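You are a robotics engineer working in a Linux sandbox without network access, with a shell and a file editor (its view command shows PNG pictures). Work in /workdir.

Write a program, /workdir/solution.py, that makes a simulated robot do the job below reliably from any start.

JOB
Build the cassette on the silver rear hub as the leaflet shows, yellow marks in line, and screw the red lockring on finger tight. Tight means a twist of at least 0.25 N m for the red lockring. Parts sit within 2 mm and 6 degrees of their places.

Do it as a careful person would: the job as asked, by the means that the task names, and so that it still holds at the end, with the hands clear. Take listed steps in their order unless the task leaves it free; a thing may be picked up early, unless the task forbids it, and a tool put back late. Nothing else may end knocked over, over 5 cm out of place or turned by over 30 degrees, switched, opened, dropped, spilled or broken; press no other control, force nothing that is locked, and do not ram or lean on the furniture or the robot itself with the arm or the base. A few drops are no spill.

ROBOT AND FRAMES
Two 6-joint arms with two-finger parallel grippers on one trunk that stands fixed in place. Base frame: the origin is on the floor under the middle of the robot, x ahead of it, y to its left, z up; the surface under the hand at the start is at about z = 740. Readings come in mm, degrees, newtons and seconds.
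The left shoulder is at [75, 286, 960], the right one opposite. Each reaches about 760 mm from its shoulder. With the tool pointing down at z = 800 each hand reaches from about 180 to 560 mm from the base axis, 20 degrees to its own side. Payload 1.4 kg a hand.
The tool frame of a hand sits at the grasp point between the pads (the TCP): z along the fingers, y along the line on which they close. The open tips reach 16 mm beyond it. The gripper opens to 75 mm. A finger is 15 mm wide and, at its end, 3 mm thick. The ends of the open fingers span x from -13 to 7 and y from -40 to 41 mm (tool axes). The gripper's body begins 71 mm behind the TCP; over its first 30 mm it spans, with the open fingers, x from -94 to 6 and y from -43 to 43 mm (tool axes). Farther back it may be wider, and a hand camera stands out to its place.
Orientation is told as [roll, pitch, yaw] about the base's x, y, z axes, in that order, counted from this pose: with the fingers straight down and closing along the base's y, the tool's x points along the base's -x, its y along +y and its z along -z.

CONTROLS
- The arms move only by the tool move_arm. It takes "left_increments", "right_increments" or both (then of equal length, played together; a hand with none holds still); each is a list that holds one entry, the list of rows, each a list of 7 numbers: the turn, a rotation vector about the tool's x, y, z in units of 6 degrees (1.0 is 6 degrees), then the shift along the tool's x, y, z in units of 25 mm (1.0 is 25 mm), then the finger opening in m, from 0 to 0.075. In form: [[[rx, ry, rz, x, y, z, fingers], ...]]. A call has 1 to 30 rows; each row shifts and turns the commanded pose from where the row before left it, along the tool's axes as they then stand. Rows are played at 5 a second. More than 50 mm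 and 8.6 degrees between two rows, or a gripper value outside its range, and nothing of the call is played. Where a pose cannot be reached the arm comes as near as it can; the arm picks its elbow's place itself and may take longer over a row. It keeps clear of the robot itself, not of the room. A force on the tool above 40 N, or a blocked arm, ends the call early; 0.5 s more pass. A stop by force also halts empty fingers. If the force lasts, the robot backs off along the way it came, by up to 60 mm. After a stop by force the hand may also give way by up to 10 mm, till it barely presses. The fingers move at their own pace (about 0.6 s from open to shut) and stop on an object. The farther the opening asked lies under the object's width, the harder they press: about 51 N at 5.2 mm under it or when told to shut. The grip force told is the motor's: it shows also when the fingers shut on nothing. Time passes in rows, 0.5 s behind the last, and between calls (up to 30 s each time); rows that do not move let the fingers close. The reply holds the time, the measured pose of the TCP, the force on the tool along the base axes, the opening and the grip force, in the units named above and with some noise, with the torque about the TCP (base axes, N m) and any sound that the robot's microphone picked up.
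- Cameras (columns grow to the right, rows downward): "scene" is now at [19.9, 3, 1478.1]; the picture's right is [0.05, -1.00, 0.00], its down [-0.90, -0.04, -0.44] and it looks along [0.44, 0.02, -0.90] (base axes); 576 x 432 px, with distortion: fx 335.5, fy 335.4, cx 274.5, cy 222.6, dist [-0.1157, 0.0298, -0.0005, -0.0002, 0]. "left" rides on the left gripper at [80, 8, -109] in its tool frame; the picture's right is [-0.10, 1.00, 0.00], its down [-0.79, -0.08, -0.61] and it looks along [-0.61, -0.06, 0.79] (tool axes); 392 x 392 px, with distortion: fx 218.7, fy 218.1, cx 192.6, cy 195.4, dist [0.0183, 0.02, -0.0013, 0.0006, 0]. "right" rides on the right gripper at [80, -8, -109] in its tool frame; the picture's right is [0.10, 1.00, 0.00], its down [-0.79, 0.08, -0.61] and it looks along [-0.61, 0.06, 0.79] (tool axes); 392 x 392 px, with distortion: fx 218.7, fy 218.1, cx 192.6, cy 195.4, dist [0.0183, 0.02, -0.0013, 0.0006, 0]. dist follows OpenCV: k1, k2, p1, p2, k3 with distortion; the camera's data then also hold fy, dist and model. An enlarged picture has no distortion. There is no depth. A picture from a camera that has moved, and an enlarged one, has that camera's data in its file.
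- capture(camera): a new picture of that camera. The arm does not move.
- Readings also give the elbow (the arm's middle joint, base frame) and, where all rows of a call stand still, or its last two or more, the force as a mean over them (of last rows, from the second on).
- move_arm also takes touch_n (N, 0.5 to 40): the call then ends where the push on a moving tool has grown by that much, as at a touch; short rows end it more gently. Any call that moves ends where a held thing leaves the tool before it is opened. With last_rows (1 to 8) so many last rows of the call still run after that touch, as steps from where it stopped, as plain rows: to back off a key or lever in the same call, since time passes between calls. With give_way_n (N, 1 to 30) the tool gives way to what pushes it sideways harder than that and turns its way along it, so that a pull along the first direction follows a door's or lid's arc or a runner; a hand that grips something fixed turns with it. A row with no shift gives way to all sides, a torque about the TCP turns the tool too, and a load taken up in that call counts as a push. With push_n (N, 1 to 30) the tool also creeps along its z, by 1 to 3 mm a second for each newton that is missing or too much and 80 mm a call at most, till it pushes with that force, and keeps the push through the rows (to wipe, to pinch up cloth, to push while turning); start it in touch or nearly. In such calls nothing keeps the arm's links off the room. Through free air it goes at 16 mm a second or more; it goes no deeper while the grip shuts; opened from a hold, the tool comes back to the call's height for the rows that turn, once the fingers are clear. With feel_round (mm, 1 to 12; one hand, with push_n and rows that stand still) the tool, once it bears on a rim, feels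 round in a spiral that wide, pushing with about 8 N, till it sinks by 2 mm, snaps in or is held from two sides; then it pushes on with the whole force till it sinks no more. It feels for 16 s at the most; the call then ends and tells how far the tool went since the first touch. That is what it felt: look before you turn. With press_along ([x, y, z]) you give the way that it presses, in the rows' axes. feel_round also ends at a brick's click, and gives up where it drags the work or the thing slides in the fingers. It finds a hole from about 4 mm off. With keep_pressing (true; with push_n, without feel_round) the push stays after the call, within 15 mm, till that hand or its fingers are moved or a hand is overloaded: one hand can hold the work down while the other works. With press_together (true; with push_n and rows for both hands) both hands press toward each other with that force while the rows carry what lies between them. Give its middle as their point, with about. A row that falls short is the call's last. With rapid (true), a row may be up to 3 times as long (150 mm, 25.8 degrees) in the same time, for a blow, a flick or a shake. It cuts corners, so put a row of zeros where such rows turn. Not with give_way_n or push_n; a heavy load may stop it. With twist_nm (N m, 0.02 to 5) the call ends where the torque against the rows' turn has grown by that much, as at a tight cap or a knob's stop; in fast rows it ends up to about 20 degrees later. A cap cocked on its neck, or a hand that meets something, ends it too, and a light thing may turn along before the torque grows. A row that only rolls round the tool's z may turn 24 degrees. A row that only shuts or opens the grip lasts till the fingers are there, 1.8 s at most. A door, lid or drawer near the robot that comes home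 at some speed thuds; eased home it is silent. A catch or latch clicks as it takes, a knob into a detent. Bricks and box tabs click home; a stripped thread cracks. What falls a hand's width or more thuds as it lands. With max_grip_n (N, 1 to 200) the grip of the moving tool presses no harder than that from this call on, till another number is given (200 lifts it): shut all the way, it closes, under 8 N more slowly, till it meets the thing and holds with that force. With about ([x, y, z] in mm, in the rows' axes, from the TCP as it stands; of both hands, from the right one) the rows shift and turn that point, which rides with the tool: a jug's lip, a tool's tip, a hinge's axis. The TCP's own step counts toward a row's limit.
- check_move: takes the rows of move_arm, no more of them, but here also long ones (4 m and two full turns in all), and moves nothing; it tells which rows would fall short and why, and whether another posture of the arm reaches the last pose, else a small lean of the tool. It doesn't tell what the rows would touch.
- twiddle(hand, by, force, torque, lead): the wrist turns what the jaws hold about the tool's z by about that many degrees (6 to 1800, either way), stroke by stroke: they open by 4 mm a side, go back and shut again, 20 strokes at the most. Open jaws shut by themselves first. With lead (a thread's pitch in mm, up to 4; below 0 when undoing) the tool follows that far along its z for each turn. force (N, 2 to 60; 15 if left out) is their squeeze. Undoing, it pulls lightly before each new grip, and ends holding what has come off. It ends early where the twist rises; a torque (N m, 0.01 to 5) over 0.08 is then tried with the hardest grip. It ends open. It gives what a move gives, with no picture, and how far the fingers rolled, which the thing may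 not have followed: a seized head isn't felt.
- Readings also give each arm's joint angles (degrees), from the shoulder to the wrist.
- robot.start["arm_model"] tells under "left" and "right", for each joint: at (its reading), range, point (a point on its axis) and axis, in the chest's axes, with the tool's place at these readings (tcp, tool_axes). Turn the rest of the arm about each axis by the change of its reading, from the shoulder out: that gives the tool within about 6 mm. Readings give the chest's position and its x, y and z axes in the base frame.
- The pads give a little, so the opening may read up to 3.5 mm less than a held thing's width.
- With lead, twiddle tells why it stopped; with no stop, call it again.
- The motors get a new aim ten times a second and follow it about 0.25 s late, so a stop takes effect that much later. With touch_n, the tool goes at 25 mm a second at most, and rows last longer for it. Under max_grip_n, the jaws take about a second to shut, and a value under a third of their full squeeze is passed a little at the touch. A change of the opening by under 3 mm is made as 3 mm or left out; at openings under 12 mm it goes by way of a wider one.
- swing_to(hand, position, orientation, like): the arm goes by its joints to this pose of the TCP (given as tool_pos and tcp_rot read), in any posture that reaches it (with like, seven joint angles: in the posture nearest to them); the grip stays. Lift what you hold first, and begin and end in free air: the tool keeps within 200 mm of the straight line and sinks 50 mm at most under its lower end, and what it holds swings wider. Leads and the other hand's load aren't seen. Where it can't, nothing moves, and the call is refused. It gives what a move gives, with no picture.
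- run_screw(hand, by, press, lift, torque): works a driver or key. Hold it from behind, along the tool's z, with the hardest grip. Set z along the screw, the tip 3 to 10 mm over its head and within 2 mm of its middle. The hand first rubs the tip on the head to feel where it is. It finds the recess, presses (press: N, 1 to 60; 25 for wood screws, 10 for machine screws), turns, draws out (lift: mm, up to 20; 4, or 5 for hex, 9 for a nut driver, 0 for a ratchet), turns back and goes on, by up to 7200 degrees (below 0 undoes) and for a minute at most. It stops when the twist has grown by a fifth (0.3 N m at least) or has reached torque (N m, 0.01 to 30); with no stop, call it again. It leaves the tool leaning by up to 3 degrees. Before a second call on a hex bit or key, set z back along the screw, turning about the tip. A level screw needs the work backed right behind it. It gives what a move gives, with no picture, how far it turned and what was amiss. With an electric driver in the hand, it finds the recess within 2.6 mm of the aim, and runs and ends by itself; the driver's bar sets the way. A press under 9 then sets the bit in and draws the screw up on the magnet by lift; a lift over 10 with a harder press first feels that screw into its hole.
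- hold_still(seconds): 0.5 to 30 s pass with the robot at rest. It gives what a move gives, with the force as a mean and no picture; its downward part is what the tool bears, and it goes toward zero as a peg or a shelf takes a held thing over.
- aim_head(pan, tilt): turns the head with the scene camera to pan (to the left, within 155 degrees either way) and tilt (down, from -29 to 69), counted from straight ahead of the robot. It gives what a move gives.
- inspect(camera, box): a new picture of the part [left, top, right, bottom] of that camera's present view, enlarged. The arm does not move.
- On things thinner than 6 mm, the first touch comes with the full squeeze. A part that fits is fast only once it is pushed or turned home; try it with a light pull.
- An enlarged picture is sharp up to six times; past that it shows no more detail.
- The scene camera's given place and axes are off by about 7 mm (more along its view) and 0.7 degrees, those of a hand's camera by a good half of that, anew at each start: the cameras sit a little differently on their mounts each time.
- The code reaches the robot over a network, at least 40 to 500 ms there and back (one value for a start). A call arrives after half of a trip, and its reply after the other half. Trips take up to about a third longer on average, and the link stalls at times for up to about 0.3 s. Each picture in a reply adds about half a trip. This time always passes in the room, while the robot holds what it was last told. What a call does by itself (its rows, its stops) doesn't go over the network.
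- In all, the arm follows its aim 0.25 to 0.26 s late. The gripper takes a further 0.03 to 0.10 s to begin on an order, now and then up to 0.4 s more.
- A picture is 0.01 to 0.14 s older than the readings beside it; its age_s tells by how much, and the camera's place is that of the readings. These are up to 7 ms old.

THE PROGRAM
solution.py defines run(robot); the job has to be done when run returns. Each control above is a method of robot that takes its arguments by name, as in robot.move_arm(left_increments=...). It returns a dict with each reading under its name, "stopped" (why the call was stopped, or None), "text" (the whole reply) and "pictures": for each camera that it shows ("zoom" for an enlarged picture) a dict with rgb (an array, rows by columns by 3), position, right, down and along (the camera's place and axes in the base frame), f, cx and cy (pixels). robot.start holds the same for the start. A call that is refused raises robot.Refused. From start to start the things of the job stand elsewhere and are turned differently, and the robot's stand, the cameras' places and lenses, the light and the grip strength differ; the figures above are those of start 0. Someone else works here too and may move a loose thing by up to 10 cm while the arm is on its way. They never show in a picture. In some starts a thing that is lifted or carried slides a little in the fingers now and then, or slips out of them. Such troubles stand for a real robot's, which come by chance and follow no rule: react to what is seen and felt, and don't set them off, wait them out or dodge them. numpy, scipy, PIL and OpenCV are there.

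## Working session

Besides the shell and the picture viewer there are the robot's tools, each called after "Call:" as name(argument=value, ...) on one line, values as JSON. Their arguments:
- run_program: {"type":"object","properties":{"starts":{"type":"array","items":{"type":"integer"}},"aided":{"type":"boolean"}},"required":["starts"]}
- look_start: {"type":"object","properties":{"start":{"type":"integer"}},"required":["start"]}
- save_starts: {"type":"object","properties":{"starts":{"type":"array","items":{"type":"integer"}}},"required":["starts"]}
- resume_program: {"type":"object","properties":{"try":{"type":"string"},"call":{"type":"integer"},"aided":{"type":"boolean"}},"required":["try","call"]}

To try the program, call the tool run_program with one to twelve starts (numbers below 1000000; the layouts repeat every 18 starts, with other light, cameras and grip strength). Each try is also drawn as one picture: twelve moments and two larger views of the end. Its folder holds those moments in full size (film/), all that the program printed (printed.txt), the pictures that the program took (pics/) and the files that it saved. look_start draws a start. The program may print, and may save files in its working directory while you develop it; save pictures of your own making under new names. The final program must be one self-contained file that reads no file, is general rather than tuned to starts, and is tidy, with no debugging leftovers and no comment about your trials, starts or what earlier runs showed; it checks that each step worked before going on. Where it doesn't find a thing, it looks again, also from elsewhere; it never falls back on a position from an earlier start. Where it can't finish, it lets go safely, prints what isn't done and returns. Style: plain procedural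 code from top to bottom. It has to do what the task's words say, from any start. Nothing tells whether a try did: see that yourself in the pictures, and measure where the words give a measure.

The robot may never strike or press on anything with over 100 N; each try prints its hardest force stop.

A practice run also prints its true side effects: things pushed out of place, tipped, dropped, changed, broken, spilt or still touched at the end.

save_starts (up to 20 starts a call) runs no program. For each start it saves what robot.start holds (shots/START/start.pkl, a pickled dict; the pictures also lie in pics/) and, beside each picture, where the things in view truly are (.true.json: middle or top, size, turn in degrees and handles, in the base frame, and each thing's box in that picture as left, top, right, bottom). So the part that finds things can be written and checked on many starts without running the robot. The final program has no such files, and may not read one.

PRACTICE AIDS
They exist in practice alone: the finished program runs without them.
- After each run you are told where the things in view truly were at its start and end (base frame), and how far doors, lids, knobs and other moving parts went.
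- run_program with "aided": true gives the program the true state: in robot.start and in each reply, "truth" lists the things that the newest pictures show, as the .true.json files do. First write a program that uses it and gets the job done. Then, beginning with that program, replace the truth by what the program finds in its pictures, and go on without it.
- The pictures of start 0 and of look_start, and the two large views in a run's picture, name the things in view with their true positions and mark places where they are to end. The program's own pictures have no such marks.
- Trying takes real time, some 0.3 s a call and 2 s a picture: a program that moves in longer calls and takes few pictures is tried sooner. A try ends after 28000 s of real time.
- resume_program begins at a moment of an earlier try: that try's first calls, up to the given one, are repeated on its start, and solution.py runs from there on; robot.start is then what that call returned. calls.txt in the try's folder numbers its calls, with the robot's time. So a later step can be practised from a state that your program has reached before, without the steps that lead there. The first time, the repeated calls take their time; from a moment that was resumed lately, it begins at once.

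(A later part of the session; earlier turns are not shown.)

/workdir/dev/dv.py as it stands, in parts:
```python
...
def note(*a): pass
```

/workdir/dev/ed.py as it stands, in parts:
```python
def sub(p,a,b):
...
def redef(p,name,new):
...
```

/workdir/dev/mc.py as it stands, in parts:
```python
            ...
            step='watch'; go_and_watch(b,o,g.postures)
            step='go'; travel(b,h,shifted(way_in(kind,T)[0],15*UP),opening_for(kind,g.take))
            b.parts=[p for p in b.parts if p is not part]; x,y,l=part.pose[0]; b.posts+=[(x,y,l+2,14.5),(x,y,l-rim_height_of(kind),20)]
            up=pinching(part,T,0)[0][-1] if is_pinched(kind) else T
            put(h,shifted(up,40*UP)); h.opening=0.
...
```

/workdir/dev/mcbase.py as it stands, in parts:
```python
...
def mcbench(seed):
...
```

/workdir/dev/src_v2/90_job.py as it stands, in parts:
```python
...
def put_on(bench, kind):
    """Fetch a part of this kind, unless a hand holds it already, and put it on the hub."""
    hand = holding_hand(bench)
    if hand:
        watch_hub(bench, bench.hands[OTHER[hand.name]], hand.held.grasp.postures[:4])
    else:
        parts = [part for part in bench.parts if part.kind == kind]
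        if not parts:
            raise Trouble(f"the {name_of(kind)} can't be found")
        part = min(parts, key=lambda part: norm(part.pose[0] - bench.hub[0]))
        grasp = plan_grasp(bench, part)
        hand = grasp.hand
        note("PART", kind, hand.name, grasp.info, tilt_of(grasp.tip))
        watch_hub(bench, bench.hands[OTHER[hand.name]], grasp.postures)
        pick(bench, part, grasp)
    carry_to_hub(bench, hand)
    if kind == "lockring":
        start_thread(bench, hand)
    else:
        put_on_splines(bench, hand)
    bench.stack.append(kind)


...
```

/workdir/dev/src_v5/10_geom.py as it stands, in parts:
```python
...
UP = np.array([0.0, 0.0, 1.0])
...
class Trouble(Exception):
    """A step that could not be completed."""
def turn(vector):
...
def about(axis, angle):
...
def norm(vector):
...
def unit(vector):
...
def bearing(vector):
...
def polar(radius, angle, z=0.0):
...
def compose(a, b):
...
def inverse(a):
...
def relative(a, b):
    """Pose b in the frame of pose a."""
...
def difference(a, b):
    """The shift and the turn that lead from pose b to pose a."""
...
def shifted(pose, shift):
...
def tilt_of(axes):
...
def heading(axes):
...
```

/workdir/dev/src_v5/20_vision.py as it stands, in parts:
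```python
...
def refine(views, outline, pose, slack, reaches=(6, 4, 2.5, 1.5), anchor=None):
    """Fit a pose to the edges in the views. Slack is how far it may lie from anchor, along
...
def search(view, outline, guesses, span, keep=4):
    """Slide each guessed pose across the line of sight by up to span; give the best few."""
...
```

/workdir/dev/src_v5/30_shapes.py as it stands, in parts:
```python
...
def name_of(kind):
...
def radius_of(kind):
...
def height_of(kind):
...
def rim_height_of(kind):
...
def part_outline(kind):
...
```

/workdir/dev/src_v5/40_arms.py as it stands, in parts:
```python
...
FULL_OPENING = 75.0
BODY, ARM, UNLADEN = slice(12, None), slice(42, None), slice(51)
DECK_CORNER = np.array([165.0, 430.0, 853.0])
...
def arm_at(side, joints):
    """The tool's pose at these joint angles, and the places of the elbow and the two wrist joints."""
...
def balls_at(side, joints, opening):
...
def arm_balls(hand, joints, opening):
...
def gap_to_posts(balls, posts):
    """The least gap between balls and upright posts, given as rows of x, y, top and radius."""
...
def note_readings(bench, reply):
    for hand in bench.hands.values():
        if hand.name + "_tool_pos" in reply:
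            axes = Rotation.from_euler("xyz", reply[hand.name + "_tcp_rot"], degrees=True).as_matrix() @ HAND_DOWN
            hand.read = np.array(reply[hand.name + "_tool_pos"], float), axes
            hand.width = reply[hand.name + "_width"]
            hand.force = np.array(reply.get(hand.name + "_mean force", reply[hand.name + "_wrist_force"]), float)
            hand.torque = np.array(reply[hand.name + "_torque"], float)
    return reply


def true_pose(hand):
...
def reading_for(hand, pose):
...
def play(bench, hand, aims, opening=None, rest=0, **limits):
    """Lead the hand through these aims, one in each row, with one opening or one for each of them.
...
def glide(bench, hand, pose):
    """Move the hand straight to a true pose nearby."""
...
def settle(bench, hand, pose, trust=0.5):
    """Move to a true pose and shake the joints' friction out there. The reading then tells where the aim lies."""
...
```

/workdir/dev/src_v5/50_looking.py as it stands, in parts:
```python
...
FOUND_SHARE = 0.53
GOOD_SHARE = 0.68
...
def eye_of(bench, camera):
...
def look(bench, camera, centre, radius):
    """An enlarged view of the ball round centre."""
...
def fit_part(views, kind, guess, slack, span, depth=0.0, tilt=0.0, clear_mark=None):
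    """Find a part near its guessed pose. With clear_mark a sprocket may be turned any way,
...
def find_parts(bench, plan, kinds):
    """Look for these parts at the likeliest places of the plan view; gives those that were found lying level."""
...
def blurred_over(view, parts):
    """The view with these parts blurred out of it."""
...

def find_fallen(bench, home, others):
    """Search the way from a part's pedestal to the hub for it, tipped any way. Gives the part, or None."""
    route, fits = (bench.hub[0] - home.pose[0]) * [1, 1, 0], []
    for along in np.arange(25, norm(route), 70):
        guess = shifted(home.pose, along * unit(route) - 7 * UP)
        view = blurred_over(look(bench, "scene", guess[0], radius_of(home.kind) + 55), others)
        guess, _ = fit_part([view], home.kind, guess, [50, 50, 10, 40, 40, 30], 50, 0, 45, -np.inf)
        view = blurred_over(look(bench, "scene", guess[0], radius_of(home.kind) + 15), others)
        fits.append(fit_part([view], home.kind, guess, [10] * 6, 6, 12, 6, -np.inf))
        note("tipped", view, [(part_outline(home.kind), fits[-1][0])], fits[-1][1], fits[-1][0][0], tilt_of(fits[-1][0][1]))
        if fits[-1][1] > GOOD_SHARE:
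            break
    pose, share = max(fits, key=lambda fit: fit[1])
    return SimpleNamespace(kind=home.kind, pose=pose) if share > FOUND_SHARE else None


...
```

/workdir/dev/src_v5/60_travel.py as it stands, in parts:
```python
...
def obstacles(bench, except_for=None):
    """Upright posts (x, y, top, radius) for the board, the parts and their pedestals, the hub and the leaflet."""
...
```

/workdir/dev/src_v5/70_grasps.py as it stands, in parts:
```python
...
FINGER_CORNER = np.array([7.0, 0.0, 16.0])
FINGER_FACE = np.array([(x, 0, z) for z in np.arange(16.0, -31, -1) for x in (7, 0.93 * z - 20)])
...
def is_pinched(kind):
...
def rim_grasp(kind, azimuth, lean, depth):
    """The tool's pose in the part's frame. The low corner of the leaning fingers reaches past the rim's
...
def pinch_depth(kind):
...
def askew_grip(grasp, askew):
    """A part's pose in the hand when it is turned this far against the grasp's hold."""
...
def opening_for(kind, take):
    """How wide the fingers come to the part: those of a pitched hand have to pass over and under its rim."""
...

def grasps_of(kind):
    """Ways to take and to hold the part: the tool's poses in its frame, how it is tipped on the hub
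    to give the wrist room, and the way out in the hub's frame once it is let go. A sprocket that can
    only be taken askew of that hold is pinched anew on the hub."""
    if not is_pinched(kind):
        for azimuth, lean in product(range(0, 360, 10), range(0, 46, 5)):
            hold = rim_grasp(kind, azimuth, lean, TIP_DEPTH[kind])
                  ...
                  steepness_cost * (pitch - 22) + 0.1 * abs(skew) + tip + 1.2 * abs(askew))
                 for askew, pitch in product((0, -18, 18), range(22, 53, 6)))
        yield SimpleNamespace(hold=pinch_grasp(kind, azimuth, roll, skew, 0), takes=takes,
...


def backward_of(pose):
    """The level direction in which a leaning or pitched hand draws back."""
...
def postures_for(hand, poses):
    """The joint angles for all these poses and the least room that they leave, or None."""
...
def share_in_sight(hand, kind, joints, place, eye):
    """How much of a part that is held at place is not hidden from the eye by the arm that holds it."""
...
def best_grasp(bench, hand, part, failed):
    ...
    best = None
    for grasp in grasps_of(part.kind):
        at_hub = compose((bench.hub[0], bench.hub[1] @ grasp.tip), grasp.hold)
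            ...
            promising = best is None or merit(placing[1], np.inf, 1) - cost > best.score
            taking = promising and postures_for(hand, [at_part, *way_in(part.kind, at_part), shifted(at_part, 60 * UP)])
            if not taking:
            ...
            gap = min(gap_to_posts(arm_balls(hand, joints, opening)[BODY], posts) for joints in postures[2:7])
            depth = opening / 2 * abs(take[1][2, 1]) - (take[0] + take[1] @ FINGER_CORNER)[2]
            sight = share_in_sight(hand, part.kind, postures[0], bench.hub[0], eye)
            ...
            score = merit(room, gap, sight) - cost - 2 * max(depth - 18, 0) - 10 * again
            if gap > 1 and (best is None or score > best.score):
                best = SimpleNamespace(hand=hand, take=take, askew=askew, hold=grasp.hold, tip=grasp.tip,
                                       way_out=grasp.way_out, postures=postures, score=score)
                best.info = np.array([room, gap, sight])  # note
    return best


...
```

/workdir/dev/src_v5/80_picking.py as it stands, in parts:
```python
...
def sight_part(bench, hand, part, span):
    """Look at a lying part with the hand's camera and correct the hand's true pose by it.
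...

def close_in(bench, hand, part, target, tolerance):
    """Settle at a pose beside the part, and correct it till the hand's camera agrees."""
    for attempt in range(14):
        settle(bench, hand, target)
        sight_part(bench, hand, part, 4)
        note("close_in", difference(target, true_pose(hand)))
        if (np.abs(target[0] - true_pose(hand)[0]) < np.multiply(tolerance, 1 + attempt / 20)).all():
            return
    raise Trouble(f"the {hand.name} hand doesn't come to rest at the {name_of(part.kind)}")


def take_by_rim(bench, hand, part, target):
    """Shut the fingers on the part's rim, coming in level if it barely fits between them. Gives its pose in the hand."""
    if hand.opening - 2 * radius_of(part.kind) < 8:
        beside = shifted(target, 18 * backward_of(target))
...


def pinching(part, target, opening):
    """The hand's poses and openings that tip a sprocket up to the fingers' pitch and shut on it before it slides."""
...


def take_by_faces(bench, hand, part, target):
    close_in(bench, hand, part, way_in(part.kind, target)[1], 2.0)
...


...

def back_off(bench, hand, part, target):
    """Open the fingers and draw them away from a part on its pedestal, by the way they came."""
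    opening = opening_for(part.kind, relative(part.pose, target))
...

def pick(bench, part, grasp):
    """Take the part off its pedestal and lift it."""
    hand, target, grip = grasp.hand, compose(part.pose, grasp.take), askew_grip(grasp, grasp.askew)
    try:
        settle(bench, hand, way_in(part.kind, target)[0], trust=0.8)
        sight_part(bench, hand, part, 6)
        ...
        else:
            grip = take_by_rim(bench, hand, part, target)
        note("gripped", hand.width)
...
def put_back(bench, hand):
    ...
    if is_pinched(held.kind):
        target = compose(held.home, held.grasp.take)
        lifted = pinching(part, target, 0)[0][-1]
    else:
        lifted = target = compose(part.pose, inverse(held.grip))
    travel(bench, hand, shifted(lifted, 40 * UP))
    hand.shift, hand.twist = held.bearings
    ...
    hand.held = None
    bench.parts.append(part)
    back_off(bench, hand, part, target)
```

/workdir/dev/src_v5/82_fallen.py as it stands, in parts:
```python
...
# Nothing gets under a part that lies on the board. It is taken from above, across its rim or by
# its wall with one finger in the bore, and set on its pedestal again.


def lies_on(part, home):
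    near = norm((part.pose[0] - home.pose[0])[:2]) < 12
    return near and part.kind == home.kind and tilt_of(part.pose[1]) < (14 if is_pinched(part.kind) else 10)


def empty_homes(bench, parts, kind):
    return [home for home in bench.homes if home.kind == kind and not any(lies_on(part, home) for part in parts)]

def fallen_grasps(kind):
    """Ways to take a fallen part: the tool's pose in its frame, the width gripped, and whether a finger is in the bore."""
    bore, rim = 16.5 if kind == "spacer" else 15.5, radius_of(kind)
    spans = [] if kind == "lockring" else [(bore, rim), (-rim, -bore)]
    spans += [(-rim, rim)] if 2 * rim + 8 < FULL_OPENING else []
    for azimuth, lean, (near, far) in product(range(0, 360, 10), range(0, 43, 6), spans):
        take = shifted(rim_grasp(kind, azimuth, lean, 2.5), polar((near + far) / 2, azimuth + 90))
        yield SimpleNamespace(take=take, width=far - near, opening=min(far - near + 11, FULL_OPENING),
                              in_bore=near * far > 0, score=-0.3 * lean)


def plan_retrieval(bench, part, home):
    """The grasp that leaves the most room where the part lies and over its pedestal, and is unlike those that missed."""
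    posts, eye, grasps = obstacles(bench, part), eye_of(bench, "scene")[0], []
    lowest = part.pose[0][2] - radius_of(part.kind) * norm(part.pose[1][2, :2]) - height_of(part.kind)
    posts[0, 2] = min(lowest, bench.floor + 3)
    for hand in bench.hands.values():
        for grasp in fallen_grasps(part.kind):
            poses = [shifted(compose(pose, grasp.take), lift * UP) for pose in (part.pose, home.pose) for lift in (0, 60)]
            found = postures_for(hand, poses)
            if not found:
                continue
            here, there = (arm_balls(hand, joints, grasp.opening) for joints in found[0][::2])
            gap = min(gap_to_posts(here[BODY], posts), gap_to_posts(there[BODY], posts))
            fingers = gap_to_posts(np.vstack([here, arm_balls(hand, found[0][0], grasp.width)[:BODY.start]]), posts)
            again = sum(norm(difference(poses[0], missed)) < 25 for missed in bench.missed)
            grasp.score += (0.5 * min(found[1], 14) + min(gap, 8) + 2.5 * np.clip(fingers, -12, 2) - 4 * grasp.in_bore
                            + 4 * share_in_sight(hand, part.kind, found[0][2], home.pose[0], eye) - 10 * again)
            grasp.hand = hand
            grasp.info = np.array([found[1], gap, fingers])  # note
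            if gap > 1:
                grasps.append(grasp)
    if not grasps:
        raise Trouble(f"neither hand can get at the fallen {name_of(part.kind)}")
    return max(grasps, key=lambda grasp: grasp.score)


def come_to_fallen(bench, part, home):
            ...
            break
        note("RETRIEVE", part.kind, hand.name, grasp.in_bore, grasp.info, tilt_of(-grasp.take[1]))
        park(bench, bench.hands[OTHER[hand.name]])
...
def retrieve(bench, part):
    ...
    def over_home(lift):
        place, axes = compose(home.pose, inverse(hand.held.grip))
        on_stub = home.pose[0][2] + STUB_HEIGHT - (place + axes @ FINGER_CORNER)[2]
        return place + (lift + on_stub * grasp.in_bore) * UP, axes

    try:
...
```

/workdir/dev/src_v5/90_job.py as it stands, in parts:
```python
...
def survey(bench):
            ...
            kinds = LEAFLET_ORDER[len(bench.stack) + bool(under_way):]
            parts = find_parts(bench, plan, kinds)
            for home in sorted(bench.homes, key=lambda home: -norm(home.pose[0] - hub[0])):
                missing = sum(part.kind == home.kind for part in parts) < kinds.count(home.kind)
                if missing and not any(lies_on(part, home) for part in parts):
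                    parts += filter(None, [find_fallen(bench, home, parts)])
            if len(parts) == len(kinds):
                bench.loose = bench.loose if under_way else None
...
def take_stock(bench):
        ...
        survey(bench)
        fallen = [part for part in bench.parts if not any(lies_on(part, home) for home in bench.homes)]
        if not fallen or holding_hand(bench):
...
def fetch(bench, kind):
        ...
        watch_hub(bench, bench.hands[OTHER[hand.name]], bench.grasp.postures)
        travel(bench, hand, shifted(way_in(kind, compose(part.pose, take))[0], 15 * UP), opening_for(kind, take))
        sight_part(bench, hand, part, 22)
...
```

View /workdir/pics/a.png

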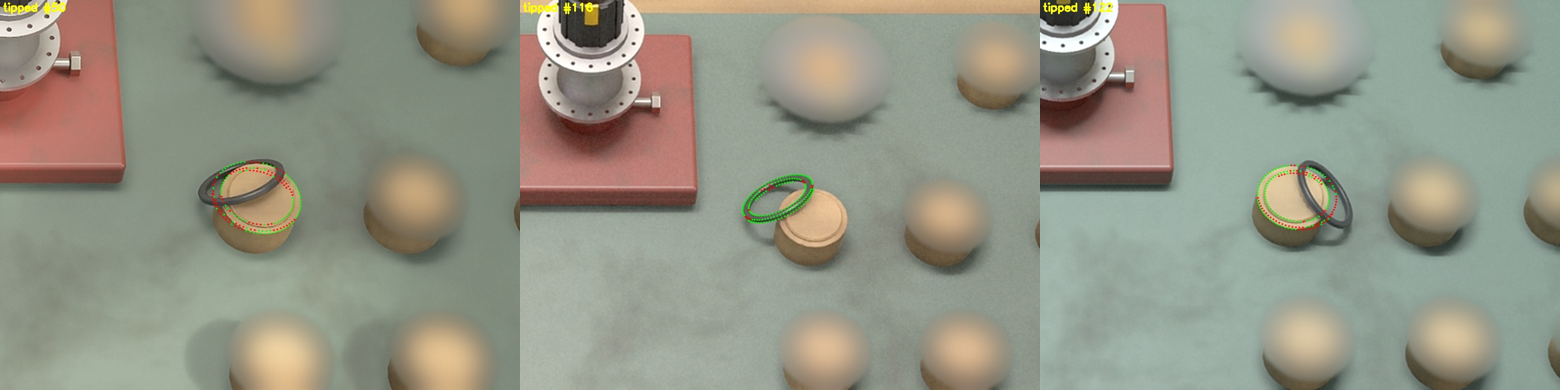

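```bash
cd /workdir && cp -r dev/src dev/src_v6 && cd dev && python3 - <<'E'
from ed import *
# ---- geometry
redef('src/10_geom.py','turned','')
sub('src/40_arms.py','''            hand.force = np.array(reply.get(hand.name + "_mean force", reply[hand.name + "_wrist_force"]), float)
            hand.torque = np.array(reply[hand.name + "_torque"], float)
''','''            hand.force = np.array(reply.get(hand.name + "_mean force", reply[hand.name + "_wrist_force"]), float)  # note
            hand.torque = np.array(reply[hand.name + "_torque"], float)  # note
''')
sub('src/40_arms.py','BODY, ARM, UNLADEN = slice(12, None), slice(42, None), slice(51)','BODY, ARM, WRIST, UNLADEN = slice(12, None), slice(42, None), slice(50, 51), slice(51)')
# ---- looking
redef('src/50_looking.py','find_fallen','''
def fit_tipped(view, kind, guess, span):
    """Find a part that may be tipped any way, up to span from its guessed pose."""
    outline, tips = part_outline(kind), np.arange(-54, 55, 4.5)
    spins = np.arange(0, 360 / kind, 3.5) if kind in SPROCKETS else [0]
    level = about("z", heading(guess[1]))
    guesses = [(guess[0], turn([a, b, 0]) @ level @ about("z", spin))
               for a, b, spin in product(tips, tips, spins) if np.hypot(a, b) < 56]
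    fits = [refine([view], outline, start, [10] * 6, (6, 4, 4, 2.5, 1.5)) for start in search(view, outline, guesses, span, 10)]
    return max(fits, key=lambda fit: fit[1])


def lowest_of(part):
    slope = part.pose[1][2]
    return part.pose[0][2] - radius_of(part.kind) * norm(slope[:2]) - height_of(part.kind) * slope[2]


def find_fallen(bench, kind, places, others):
    """Search round these places for a part that has fallen. Gives the part, or None.
    One that seems to reach about down to the board does, which tells its distance better than its size."""
    fits = []
    for place in places:
        view = blurred_over(look(bench, "scene", place, radius_of(kind) + 55), others)
        guess, _ = fit_tipped(view, kind, (place, bench.hub[1]), 50)
        view = blurred_over(look(bench, "scene", guess[0], radius_of(kind) + 15), others)
        fits.append(fit_part([view], kind, guess, [10] * 6, 6, 12, 6, -np.inf))
        note("tipped", view, [(part_outline(kind), fits[-1][0])], fits[-1][1], fits[-1][0][0], tilt_of(fits[-1][0][1]))
        if fits[-1][1] > GOOD_SHARE:
            break
    pose, share = max(fits, key=lambda fit: fit[1])
    part, sight = SimpleNamespace(kind=kind, pose=pose), pose[0] - eye_of(bench, "scene")[0]
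    if lowest_of(part) < bench.floor + 7:
        part.pose = shifted(pose, sight * (bench.floor - lowest_of(part)) / sight[2])
    return part if share > (FOUND_SHARE if kind in SPROCKETS else GOOD_SHARE) else None
''')
# ---- grasps
sub('src/70_grasps.py','''def grasps_of(kind):
''','''def grasps_of(kind, tilt):
''')
sub('src/70_grasps.py','range(22, 53, 6)))','range(22 - 6 * min(int(tilt / 6), 3), 53, 6)))')
sub('src/70_grasps.py','"""Ways to take and to hold the part: the','"""Ways to take and to hold a part that lies at this tilt: the')
redef('src/70_grasps.py','way_in','''
def way_in(part, take):
    """Where the hand waits to look at the part, its last stop, and its pose for taking the part."""
    back = backward_of(take)
    if is_pinched(part.kind):
        shifts = 22 * UP + 32 * back, 3 * UP + (pinch_depth(part.kind) + 6) * back, 0
    else:
        shifts = 35 * UP, 12 * UP, 0
    return [compose(part.pose, shifted(take, shift)) for shift in shifts]
''')
sub('src/70_grasps.py','for grasp in grasps_of(part.kind):','for grasp in grasps_of(part.kind, tilt_of(part.pose[1])):')
sub('src/70_grasps.py','[at_part, *way_in(part.kind, at_part), shifted(at_part, 60 * UP)]','[*way_in(part, take), shifted(at_part, 60 * UP)]')
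sub('src/70_grasps.py','depth = opening / 2 * abs(take[1][2, 1]) - (take[0] + take[1] @ FINGER_CORNER)[2]','depth = opening / 2 * abs(at_part[1][2, 1]) - (at_part[0] + at_part[1] @ FINGER_CORNER - part.pose[0])[2]')
sub('src/70_grasps.py','if gap > 1 and (best','if gap > 1 and depth < 24 and (best')
sub('src/70_grasps.py','np.array([room, gap, sight])','np.array([room, gap, sight, depth])')
# ---- picking
redef('src/80_picking.py','close_in','''
def close_in(bench, hand, part, target, tolerance):
    """Settle at a pose beside the part, and correct it till the hand's camera agrees."""
    for attempt in range(14):
        settle(bench, hand, target)
        sight_part(bench, hand, part, 4)
        note("close_in", difference(target, true_pose(hand)))
        error = np.abs(target[0] - true_pose(hand)[0])
        if (error < np.multiply(tolerance, 1 + attempt / 20)).all():
            return
        if attempt and error.max() > 10:
            raise Trouble(f"something is in the {hand.name} hand's way to the {name_of(part.kind)}")
    raise Trouble(f"the {hand.name} hand doesn't come to rest at the {name_of(part.kind)}")
''')
redef('src/80_picking.py','take_by_rim','''
def take_by_rim(bench, hand, part, take):
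    """Shut the fingers on the part's rim, coming in level if it barely fits between them. Gives its pose in the hand."""
    _, last_stop, target = way_in(part, take)
    if hand.opening - 2 * radius_of(part.kind) < 8:
        beside = compose(part.pose, shifted(take, 18 * backward_of(take)))
        close_in(bench, hand, part, shifted(beside, 12 * UP), 3.0)
        close_in(bench, hand, part, beside, 1.2)
    else:
        close_in(bench, hand, part, last_stop, 3.0)
    close_in(bench, hand, part, target, [1.5, 1.5, 0.7])
    place, axes = relative(true_pose(hand), part.pose)
    play(bench, hand, [], 0.0, rest=5, max_grip_n=200)
    return place * [1, 0, 1], axes
''')
redef('src/80_picking.py','pinching','''
def pinching(part, take):
    """The hand's poses and openings that tip a sprocket up to the fingers' pitch and shut on it before it slides."""
    back, pitch = backward_of(take), np.degrees(np.arcsin(-take[1][2, 2]))
    lever = take[0] + take[1][:, 2] * (16 - pinch_depth(part.kind) / 2) + 20 * back + 2 * UP
    angles = np.linspace(0, pitch, int(pitch / 4) + 1)
    poses = [compose(part.pose, shifted(take, turn(np.cross(back, UP) * angle) @ lever - lever + 2 * UP)) for angle in angles]
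    return poses, np.r_[np.interp(angles[:-1], [0, 15, 19], [opening_for(part.kind, take), 10, 0]), 0]
''')
redef('src/80_picking.py','take_by_faces','''
def take_by_faces(bench, hand, part, take):
    close_in(bench, hand, part, way_in(part, take)[1], 2.0)
    poses, openings = pinching(part, take)
    close_in(bench, hand, part, poses[0], 1.5)
    play(bench, hand, [reading_for(hand, pose) for pose in poses], openings, rest=4, max_grip_n=200)
''')
redef('src/80_picking.py','back_off','''
def back_off(bench, hand, part, take):
    """Open the fingers and draw them away from a part on its pedestal, by the way they came."""
    if is_pinched(part.kind) and hand.opening == 0:
        poses, openings = pinching(part, take)
        play(bench, hand, [reading_for(hand, pose) for pose in poses[::-1]], openings[::-1])
    play(bench, hand, [], opening_for(part.kind, take), rest=3)
    waiting, last_stop, target = way_in(part, take)
    for pose in (last_stop, waiting):
        if norm(pose[0] - target[0]) > norm(true_pose(hand)[0] - target[0]):
            glide(bench, hand, pose)
''')
p='src/80_picking.py'
sub(p,'hand, target, grip = grasp.hand, compose(part.pose, grasp.take), askew_grip(grasp, grasp.askew)','hand, grip = grasp.hand, askew_grip(grasp, grasp.askew)')
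sub(p,'way_in(part.kind, target)[0], trust=0.8)','way_in(part, grasp.take)[0], trust=0.8)')
sub(p,'take_by_faces(bench, hand, part, target)','take_by_faces(bench, hand, part, grasp.take)')
sub(p,'grip = take_by_rim(bench, hand, part, target)','grip = take_by_rim(bench, hand, part, grasp.take)')
sub(p,'''        back_off(bench, hand, part, target)
        raise''','''        back_off(bench, hand, part, grasp.take)
        raise''')
sub(p,'''        target = compose(held.home, held.grasp.take)
        lifted = pinching(part, target, 0)[0][-1]
    else:
        lifted = target = compose(part.pose, inverse(held.grip))
''','''        take = relative(part.pose, compose(held.home, held.grasp.take))
        lifted = pinching(part, take)[0][-1]
    else:
        take = inverse(held.grip)
        lifted = compose(part.pose, take)
''')
sub(p,'''    bench.parts.append(part)
    back_off(bench, hand, part, target)''','''    bench.parts.append(part)
    back_off(bench, hand, part, take)''')
sub('src/90_job.py','shifted(way_in(kind, compose(part.pose, take))[0], 15 * UP)','shifted(way_in(part, take)[0], 15 * UP)')
E
grep -n "way_in\|pinching" src/*.py mc.py | cut -c1-150; sed -i 's/way_in(kind,T)\[0\]/way_in(part,g.take)[0]/; s/pinching(part,T,0)/pinching(part,g.take)/' mc.py; grep -n "balls_at\|arm_balls" src/*.py | wc -l; cd ..; python3 - <<'E'
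import sys; sys.path.insert(0,'/workdir/dev')
from dv import *
b=balls_at(1,np.array([0,30,80,0,90,0.]),40); print(len(b), b[-1], arm_at(1,np.array([0,30,80,0,90,0.]))[1][2])
E
```

```text
src/70_grasps.py:77:def way_in(part, take):
src/70_grasps.py:128:            taking = promising and postures_for(hand, [*way_in(part, take), shifted(at_part, 60 * UP)])
src/80_picking.py:39:    _, last_stop, target = way_in(part, take)
src/80_picking.py:52:def pinching(part, take):
src/80_picking.py:62:    close_in(bench, hand, part, way_in(part, take)[1], 2.0)
src/80_picking.py:63:    poses, openings = pinching(part, take)
src/80_picking.py:76:        poses, openings = pinching(part, take)
src/80_picking.py:79:    waiting, last_stop, target = way_in(part, take)
src/80_picking.py:89:        settle(bench, hand, way_in(part, grasp.take)[0], trust=0.8)
src/80_picking.py:122:        lifted = pinching(part, take)[0][-1]
src/90_job.py:80:        travel(bench, hand, shifted(way_in(part, take)[0], 15 * UP), opening_for(kind, take))
mc.py:15:            step='go'; travel(b,h,shifted(way_in(kind,T)[0],15*UP),opening_for(kind,g.take))
mc.py:17:            up=pinching(part,T,0)[0][-1] if is_pinched(kind) else T
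13
51 [ 532.28  300.   1135.91   42.  ] [ 532.28  300.   1135.91]
```

```bash
cd /workdir/dev && python3 - <<'E'
from ed import *
sub('src/70_grasps.py','def grasps_of(kind, tilt):','def grasps_of(kind):')
sub('src/70_grasps.py','range(22 - 6 * min(int(tilt / 6), 3), 53, 6)))','range(22, 53, 6)))')
sub('src/70_grasps.py','"""Ways to take and to hold a part that lies at this tilt: the','"""Ways to take and to hold the part: the')
sub('src/70_grasps.py','grasps_of(part.kind, tilt_of(part.pose[1]))','grasps_of(part.kind)')
sub('src/70_grasps.py','if gap > 1 and depth < 24 and (best','if gap > 1 and (best')
p='src/82_fallen.py'
sub(p,'''# its wall with one finger in the bore, and set on its pedestal again.
''','''# its wall with one finger in the bore, and set on its pedestal again.

FALLEN_DEPTH = 2.5
FLATTEST_LEAN = 42
MOTOR_REACH = 55.0
''')
redef(p,'empty_homes','''
def at_home(bench, part):
    return not bench.homes or any(lies_on(part, home) for home in bench.homes)


def empty_homes(bench, parts, kind):
    return [home for home in bench.homes if home.kind == kind and not any(lies_on(part, home) for part in parts)]


def with_fallen(bench, found, kinds):
    """The found parts that are on their pedestals, and the rest of these kinds as far as they
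    show where something was seen astray or along the way from an empty pedestal to the hub."""
    parts = [part for part in found if at_home(bench, part)]
    for home in sorted(bench.homes, key=lambda home: -norm(home.pose[0] - bench.hub[0])):
        missing = sum(part.kind == home.kind for part in parts) < kinds.count(home.kind)
        if missing and not any(lies_on(part, home) for part in parts):
            route = (bench.hub[0] - home.pose[0]) * [1, 1, 0]
            places = [part.pose[0] for part in found if part.kind == home.kind and not at_home(bench, part)]
            places += [home.pose[0] + along * unit(route) - 7 * UP for along in np.arange(10, norm(route), 70)]
            parts += filter(None, [find_fallen(bench, home.kind, places, parts)])
    return parts
''')
redef(p,'fallen_grasps','''
def fallen_grasps(kind):
    """Ways to take a fallen part: the tool's pose in its frame, the width gripped, the side of the finger that is in
    the bore, and how the part is tipped over its pedestal. A hand on the wall may dip its outer finger deeper."""
    bore, rim = 16.5 if kind == "spacer" else 15.5, radius_of(kind)
    ways = [] if kind == "lockring" else list(product((1, -1), (0, 12), range(0, FLATTEST_LEAN + 1, 6)))
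    ways += [(0, 0, lean) for lean in range(0, 67, 6) if 2 * rim + 8 < FULL_OPENING]
    for azimuth, (side, dip, lean) in product(range(0, 360, 10), ways):
        width = (rim - bore) * np.cos(np.radians(dip)) if side else 2 * rim
        place, axes = rim_grasp(kind, azimuth, lean, FALLEN_DEPTH)
        rolled = turn(polar(side * dip, azimuth))
        take = polar(-side * bore, azimuth + 90) + rolled @ (place + polar(-side * width / 2, azimuth + 90)), rolled @ axes
        yield SimpleNamespace(take=take, width=width, opening=min(width + 11, FULL_OPENING), bore_side=side,
                              tip=turn(polar(max(lean - FLATTEST_LEAN, 0), azimuth + 90)),
                              score=0.12 * dip - 0.2 * lean - 8 * abs(side))


def hold_on_edge(kind, grasp, pose, posts):
    """How far the fingers reach down past the part's top face before one of them comes to rest on something."""
    fingers = np.vstack([FINGER_FACE + [0, side * (span / 2 + 1.5), 0] for side in (1, -1) for span in (grasp.width, grasp.opening)])
    fingers = fingers @ pose[1].T + pose[0]
    over = np.linalg.norm(fingers[:, None, :2] - posts[:, :2], axis=2) < posts[:, 3] + 1.5
    return rim_height_of(kind) + FALLEN_DEPTH - ((posts[:, 2] - fingers[:, 2:]) * over).max()
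''')
redef(p,'plan_retrieval','''
def plan_retrieval(bench, part, home):
    """The grasp that leaves the most room where the part lies and over its pedestal, and is unlike those that missed."""
    posts, eye, grasps = obstacles(bench, part), eye_of(bench, "scene")[0], []
    posts[0, 2] = min(lowest_of(part), bench.floor + 3)
    for hand in bench.hands.values():
        for grasp in fallen_grasps(part.kind):
            places = part.pose, (home.pose[0], home.pose[1] @ grasp.tip)
            poses = [shifted(compose(place, grasp.take), lift * UP) for place in places for lift in (0, 60)]
            found = postures_for(hand, poses)
            if not found:
                continue
            balls = [arm_balls(hand, joints, grasp.opening) for joints in found[0][::2]]
            gap = min(min(gap_to_posts(arm[BODY], posts), gap_to_posts(arm[WRIST], posts) - MOTOR_REACH) for arm in balls)
            hold = hold_on_edge(part.kind, grasp, poses[0], posts)
            again = sum(norm(difference(poses[0], missed)) < 25 for missed in bench.missed)
            grasp.score += (0.5 * min(found[1], 14) + min(gap, 8) + 5 * np.clip(hold, -6, 3.5) - 10 * again
                            + 4 * share_in_sight(hand, part.kind, found[0][2], home.pose[0], eye))
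            grasp.hand = hand
            grasp.info = np.array([found[1], gap, hold, grasp.bore_side, grasp.take[1][2, 1] * 57, tilt_of(grasp.tip)])  # note
            if gap > 1:
                grasps.append(grasp)
    if not grasps:
        raise Trouble(f"neither hand can get at the fallen {name_of(part.kind)}")
    return max(grasps, key=lambda grasp: grasp.score)
''')
sub(p,'hand.name, grasp.in_bore, grasp.info','hand.name, grasp.info')
sub(p,'''        place, axes = compose(home.pose, inverse(hand.held.grip))
        on_stub = home.pose[0][2] + STUB_HEIGHT - (place + axes @ FINGER_CORNER)[2]
        return place + (lift + on_stub * grasp.in_bore) * UP, axes
''','''        place, axes = compose((home.pose[0], home.pose[1] @ grasp.tip), inverse(hand.held.grip))
        finger = place + axes @ (FINGER_CORNER + [0, grasp.bore_side * grasp.width / 2, 0])
        rise = home.pose[0][2] + STUB_HEIGHT - finger[2] if grasp.bore_side else 0.7 * radius_of(part.kind) * norm(grasp.tip[2, :2])
        return place + (lift + rise) * UP, axes
''')
p='src/90_job.py'
sub(p,'''            parts = find_parts(bench, plan, kinds)
            for home in sorted(bench.homes, key=lambda home: -norm(home.pose[0] - hub[0])):
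                missing = sum(part.kind == home.kind for part in parts) < kinds.count(home.kind)
                if missing and not any(lies_on(part, home) for part in parts):
                    parts += filter(None, [find_fallen(bench, home, parts)])
''','''            parts = with_fallen(bench, find_parts(bench, plan, kinds), kinds)
''')
sub(p,'if not any(lies_on(part, home) for home in bench.homes)]','if not at_home(bench, part)]')
E
cd ..; cat > dev/t32.py <<'E'
exec(open('dev/mcbase.py').read())
# check the wall grasp's geometry, then plan for parts that lean on their own pedestal
for g in fallen_grasps(21):
    if abs(bearing(-g.take[1][:,0]))<1 and abs(g.take[1][2,0])<.01:
        print(g.bore_side,[g.take[0]+g.take[1]@(np.array([1,s*g.width/2,16])) for s in (1,-1)])
def leaning_part(b,home,kind,az,d,tilt):
    R=turn(polar(tilt,az+90))@home.pose[1]; p=SimpleNamespace(kind=kind,pose=(home.pose[0]+polar(d,az),R))
    p.pose=shifted(p.pose,(b.floor-lowest_of(p))*UP); return p
for seed in eval(sys.argv[1]):
    b,hub,run=mcbench(seed); b.homes=[SimpleNamespace(kind=p.kind,pose=p.pose) for p in b.parts]; rnd=np.random.default_rng(seed); out=[]
    for kind in LEAFLET_ORDER:
        part=min((p for p in b.parts if p.kind==kind),key=lambda p:norm(p.pose[0]-b.hub[0]))
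        b.parts=[p for p in b.parts if p is not part]; x,y,l=part.pose[0]; b.posts+=[(x,y,l+2,14.5),(x,y,l-rim_height_of(kind),20)]
        az=bearing(b.hub[0]-part.pose[0])+rnd.normal(0,40)
        tilt={28:19,24:22,21:25,19:27,17:29,15:33,13:37,11:40}.get(kind,43)
        f=leaning_part(b,part,kind,az,rnd.uniform(12,20),tilt)
        try: g=plan_retrieval(b,f,part); out.append(f"{str(kind)[:2]}:{g.info[2]:.1f}"+'w'*abs(g.bore_side)+'d'*(abs(g.info[4])>3)+f"t{g.info[5]:.0f}"*(g.info[5]>1))
        except Trouble as t: out.append(f'{str(kind)[:2]}:NONE')
        b.stack.append(kind)
    print(seed,hub,*out,flush=True)
E
(python3 dev/t32.py "range(0,4)" > /tmp/a.txt 2>&1 &  python3 dev/t32.py "range(4,8)" > /tmp/b.txt 2>&1; wait); cat /tmp/a.txt; tail -4 /tmp/b.txt
```

```text
1 [array([  0.56, -15.5 ,  -4.3 ]), array([  0.56, -44.61,  -4.3 ])]
1 [array([  0.56, -14.61,  -4.21]), array([  0.56, -42.45, -10.13])]
-1 [array([ 0.56, 44.61, -4.3 ]), array([ 0.56, 15.5 , -4.3 ])]
-1 [array([  0.56,  42.45, -10.13]), array([ 0.56, 14.61, -4.21])]
Traceback (most recent call last):
  File "/workdir/dev/t32.py", line 17, in <module>
    try: g=plan_retrieval(b,f,part); out.append(f"{str(kind)[:2]}:{g.info[2]:.1f}"+'w'*abs(g.bore_side)+'d'*(abs(g.info[4])>3)+f"t{g.info[5]:.0f}"*(g.info[5]>1))
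                                                                                                        ~~~^^~~~~~~~~~~~~~~~~~
TypeError: can't multiply sequence by non-int of type 'numpy.bool'
  File "/workdir/dev/t32.py", line 17, in <module>
    try: g=plan_retrieval(b,f,part); out.append(f"{str(kind)[:2]}:{g.info[2]:.1f}"+'w'*abs(g.bore_side)+'d'*(abs(g.info[4])>3)+f"t{g.info[5]:.0f}"*(g.info[5]>1))
                                                                                                        ~~~^^~~~~~~~~~~~~~~~~~
TypeError: can't multiply sequence by non-int of type 'numpy.bool'
```

```bash
cd /workdir && sed -i "s/'d'\*(abs(g.info\[4\])>3)/f'd{g.info[4]:.0f}'*bool(g.bore_side)/; s/\*(g.info\[5\]>1)/*bool(g.info[5]>1)/; s/+'w'\*abs(g.bore_side)//" dev/t32.py && time (python3 dev/t32.py "range(0,4)" > /tmp/a.txt 2>&1 &  python3 dev/t32.py "range(4,8)" > /tmp/b.txt 2>&1; wait); tail -4 /tmp/a.txt; tail -4 /tmp/b.txt
```

```text
0 (435, -5) 28:3.4d0 sp:5.5t12 24:3.2d-12 sp:5.5 21:3.3d12 sp:4.6 19:2.2d-12 sp:5.5 17:1.6d12 sp:5.5 15:4.3 sp:5.5 13:4.3 11:4.3 lo:4.1
1 (485, -5) 28:3.3d-12 sp:5.5t12 24:1.8d-12 sp:5.5 21:2.3d-12 sp:5.5 19:3.1d-12 sp:5.5 17:1.6d12 sp:4.0 15:4.3 sp:5.5 13:4.3t6 11:4.3 lo:4.3
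2 (435, -55) 28:3.9d0 sp:5.3t12 24:1.9d-12 sp:3.6 21:2.8d-12 sp:5.5 19:2.7d-12 sp:2.8 17:1.6d12 sp:5.5 15:4.3 sp:5.5 13:4.3 11:4.3 lo:7.0
3 (485, 95) 28:1.6d-12 sp:5.5t12 24:2.8d-12 sp:3.5 21:2.3d-12 sp:5.5 19:3.7d0 sp:5.5 17:1.9d12 sp:5.4 15:4.3 sp:5.5 13:4.3 11:4.3 lo:6.0
4 (435, 45) 28:4.0d12 sp:5.5 24:3.8d0 sp:4.0 21:2.7d12 sp:3.9 19:2.3d-12 sp:5.2 17:2.7d12 sp:4.0 15:4.3 sp:4.0 13:4.2 11:4.3 lo:5.5
5 (535, -55) 28:4.0d0 sp:5.0t12 24:1.5d-12 sp:5.5 21:4.2d0 sp:5.5 19:4.3d0 sp:5.5 17:2.0d12 sp:3.7 15:4.3 sp:4.3 13:3.6d12 11:4.3t12 lo:7.0
6 (485, -55) 28:2.7d-12 sp:4.0 24:3.4d-12 sp:5.5 21:2.3d-12 sp:5.5 19:3.2d-12 sp:5.5 17:1.6d12 sp:3.9 15:4.3 sp:3.9 13:4.3 11:4.3t6 lo:4.7
7 (535, 45) 28:4.3d0 sp:4.3t12 24:3.4d-12 sp:5.5 21:3.9d12 sp:5.5 19:2.5d-12 sp:4.1 17:0.5d12 sp:5.5 15:4.3 sp:3.9 13:4.3 11:4.3t18 lo:4.4
real	1m48.632s
user	3m24.341s
sys	0m0.135s
```

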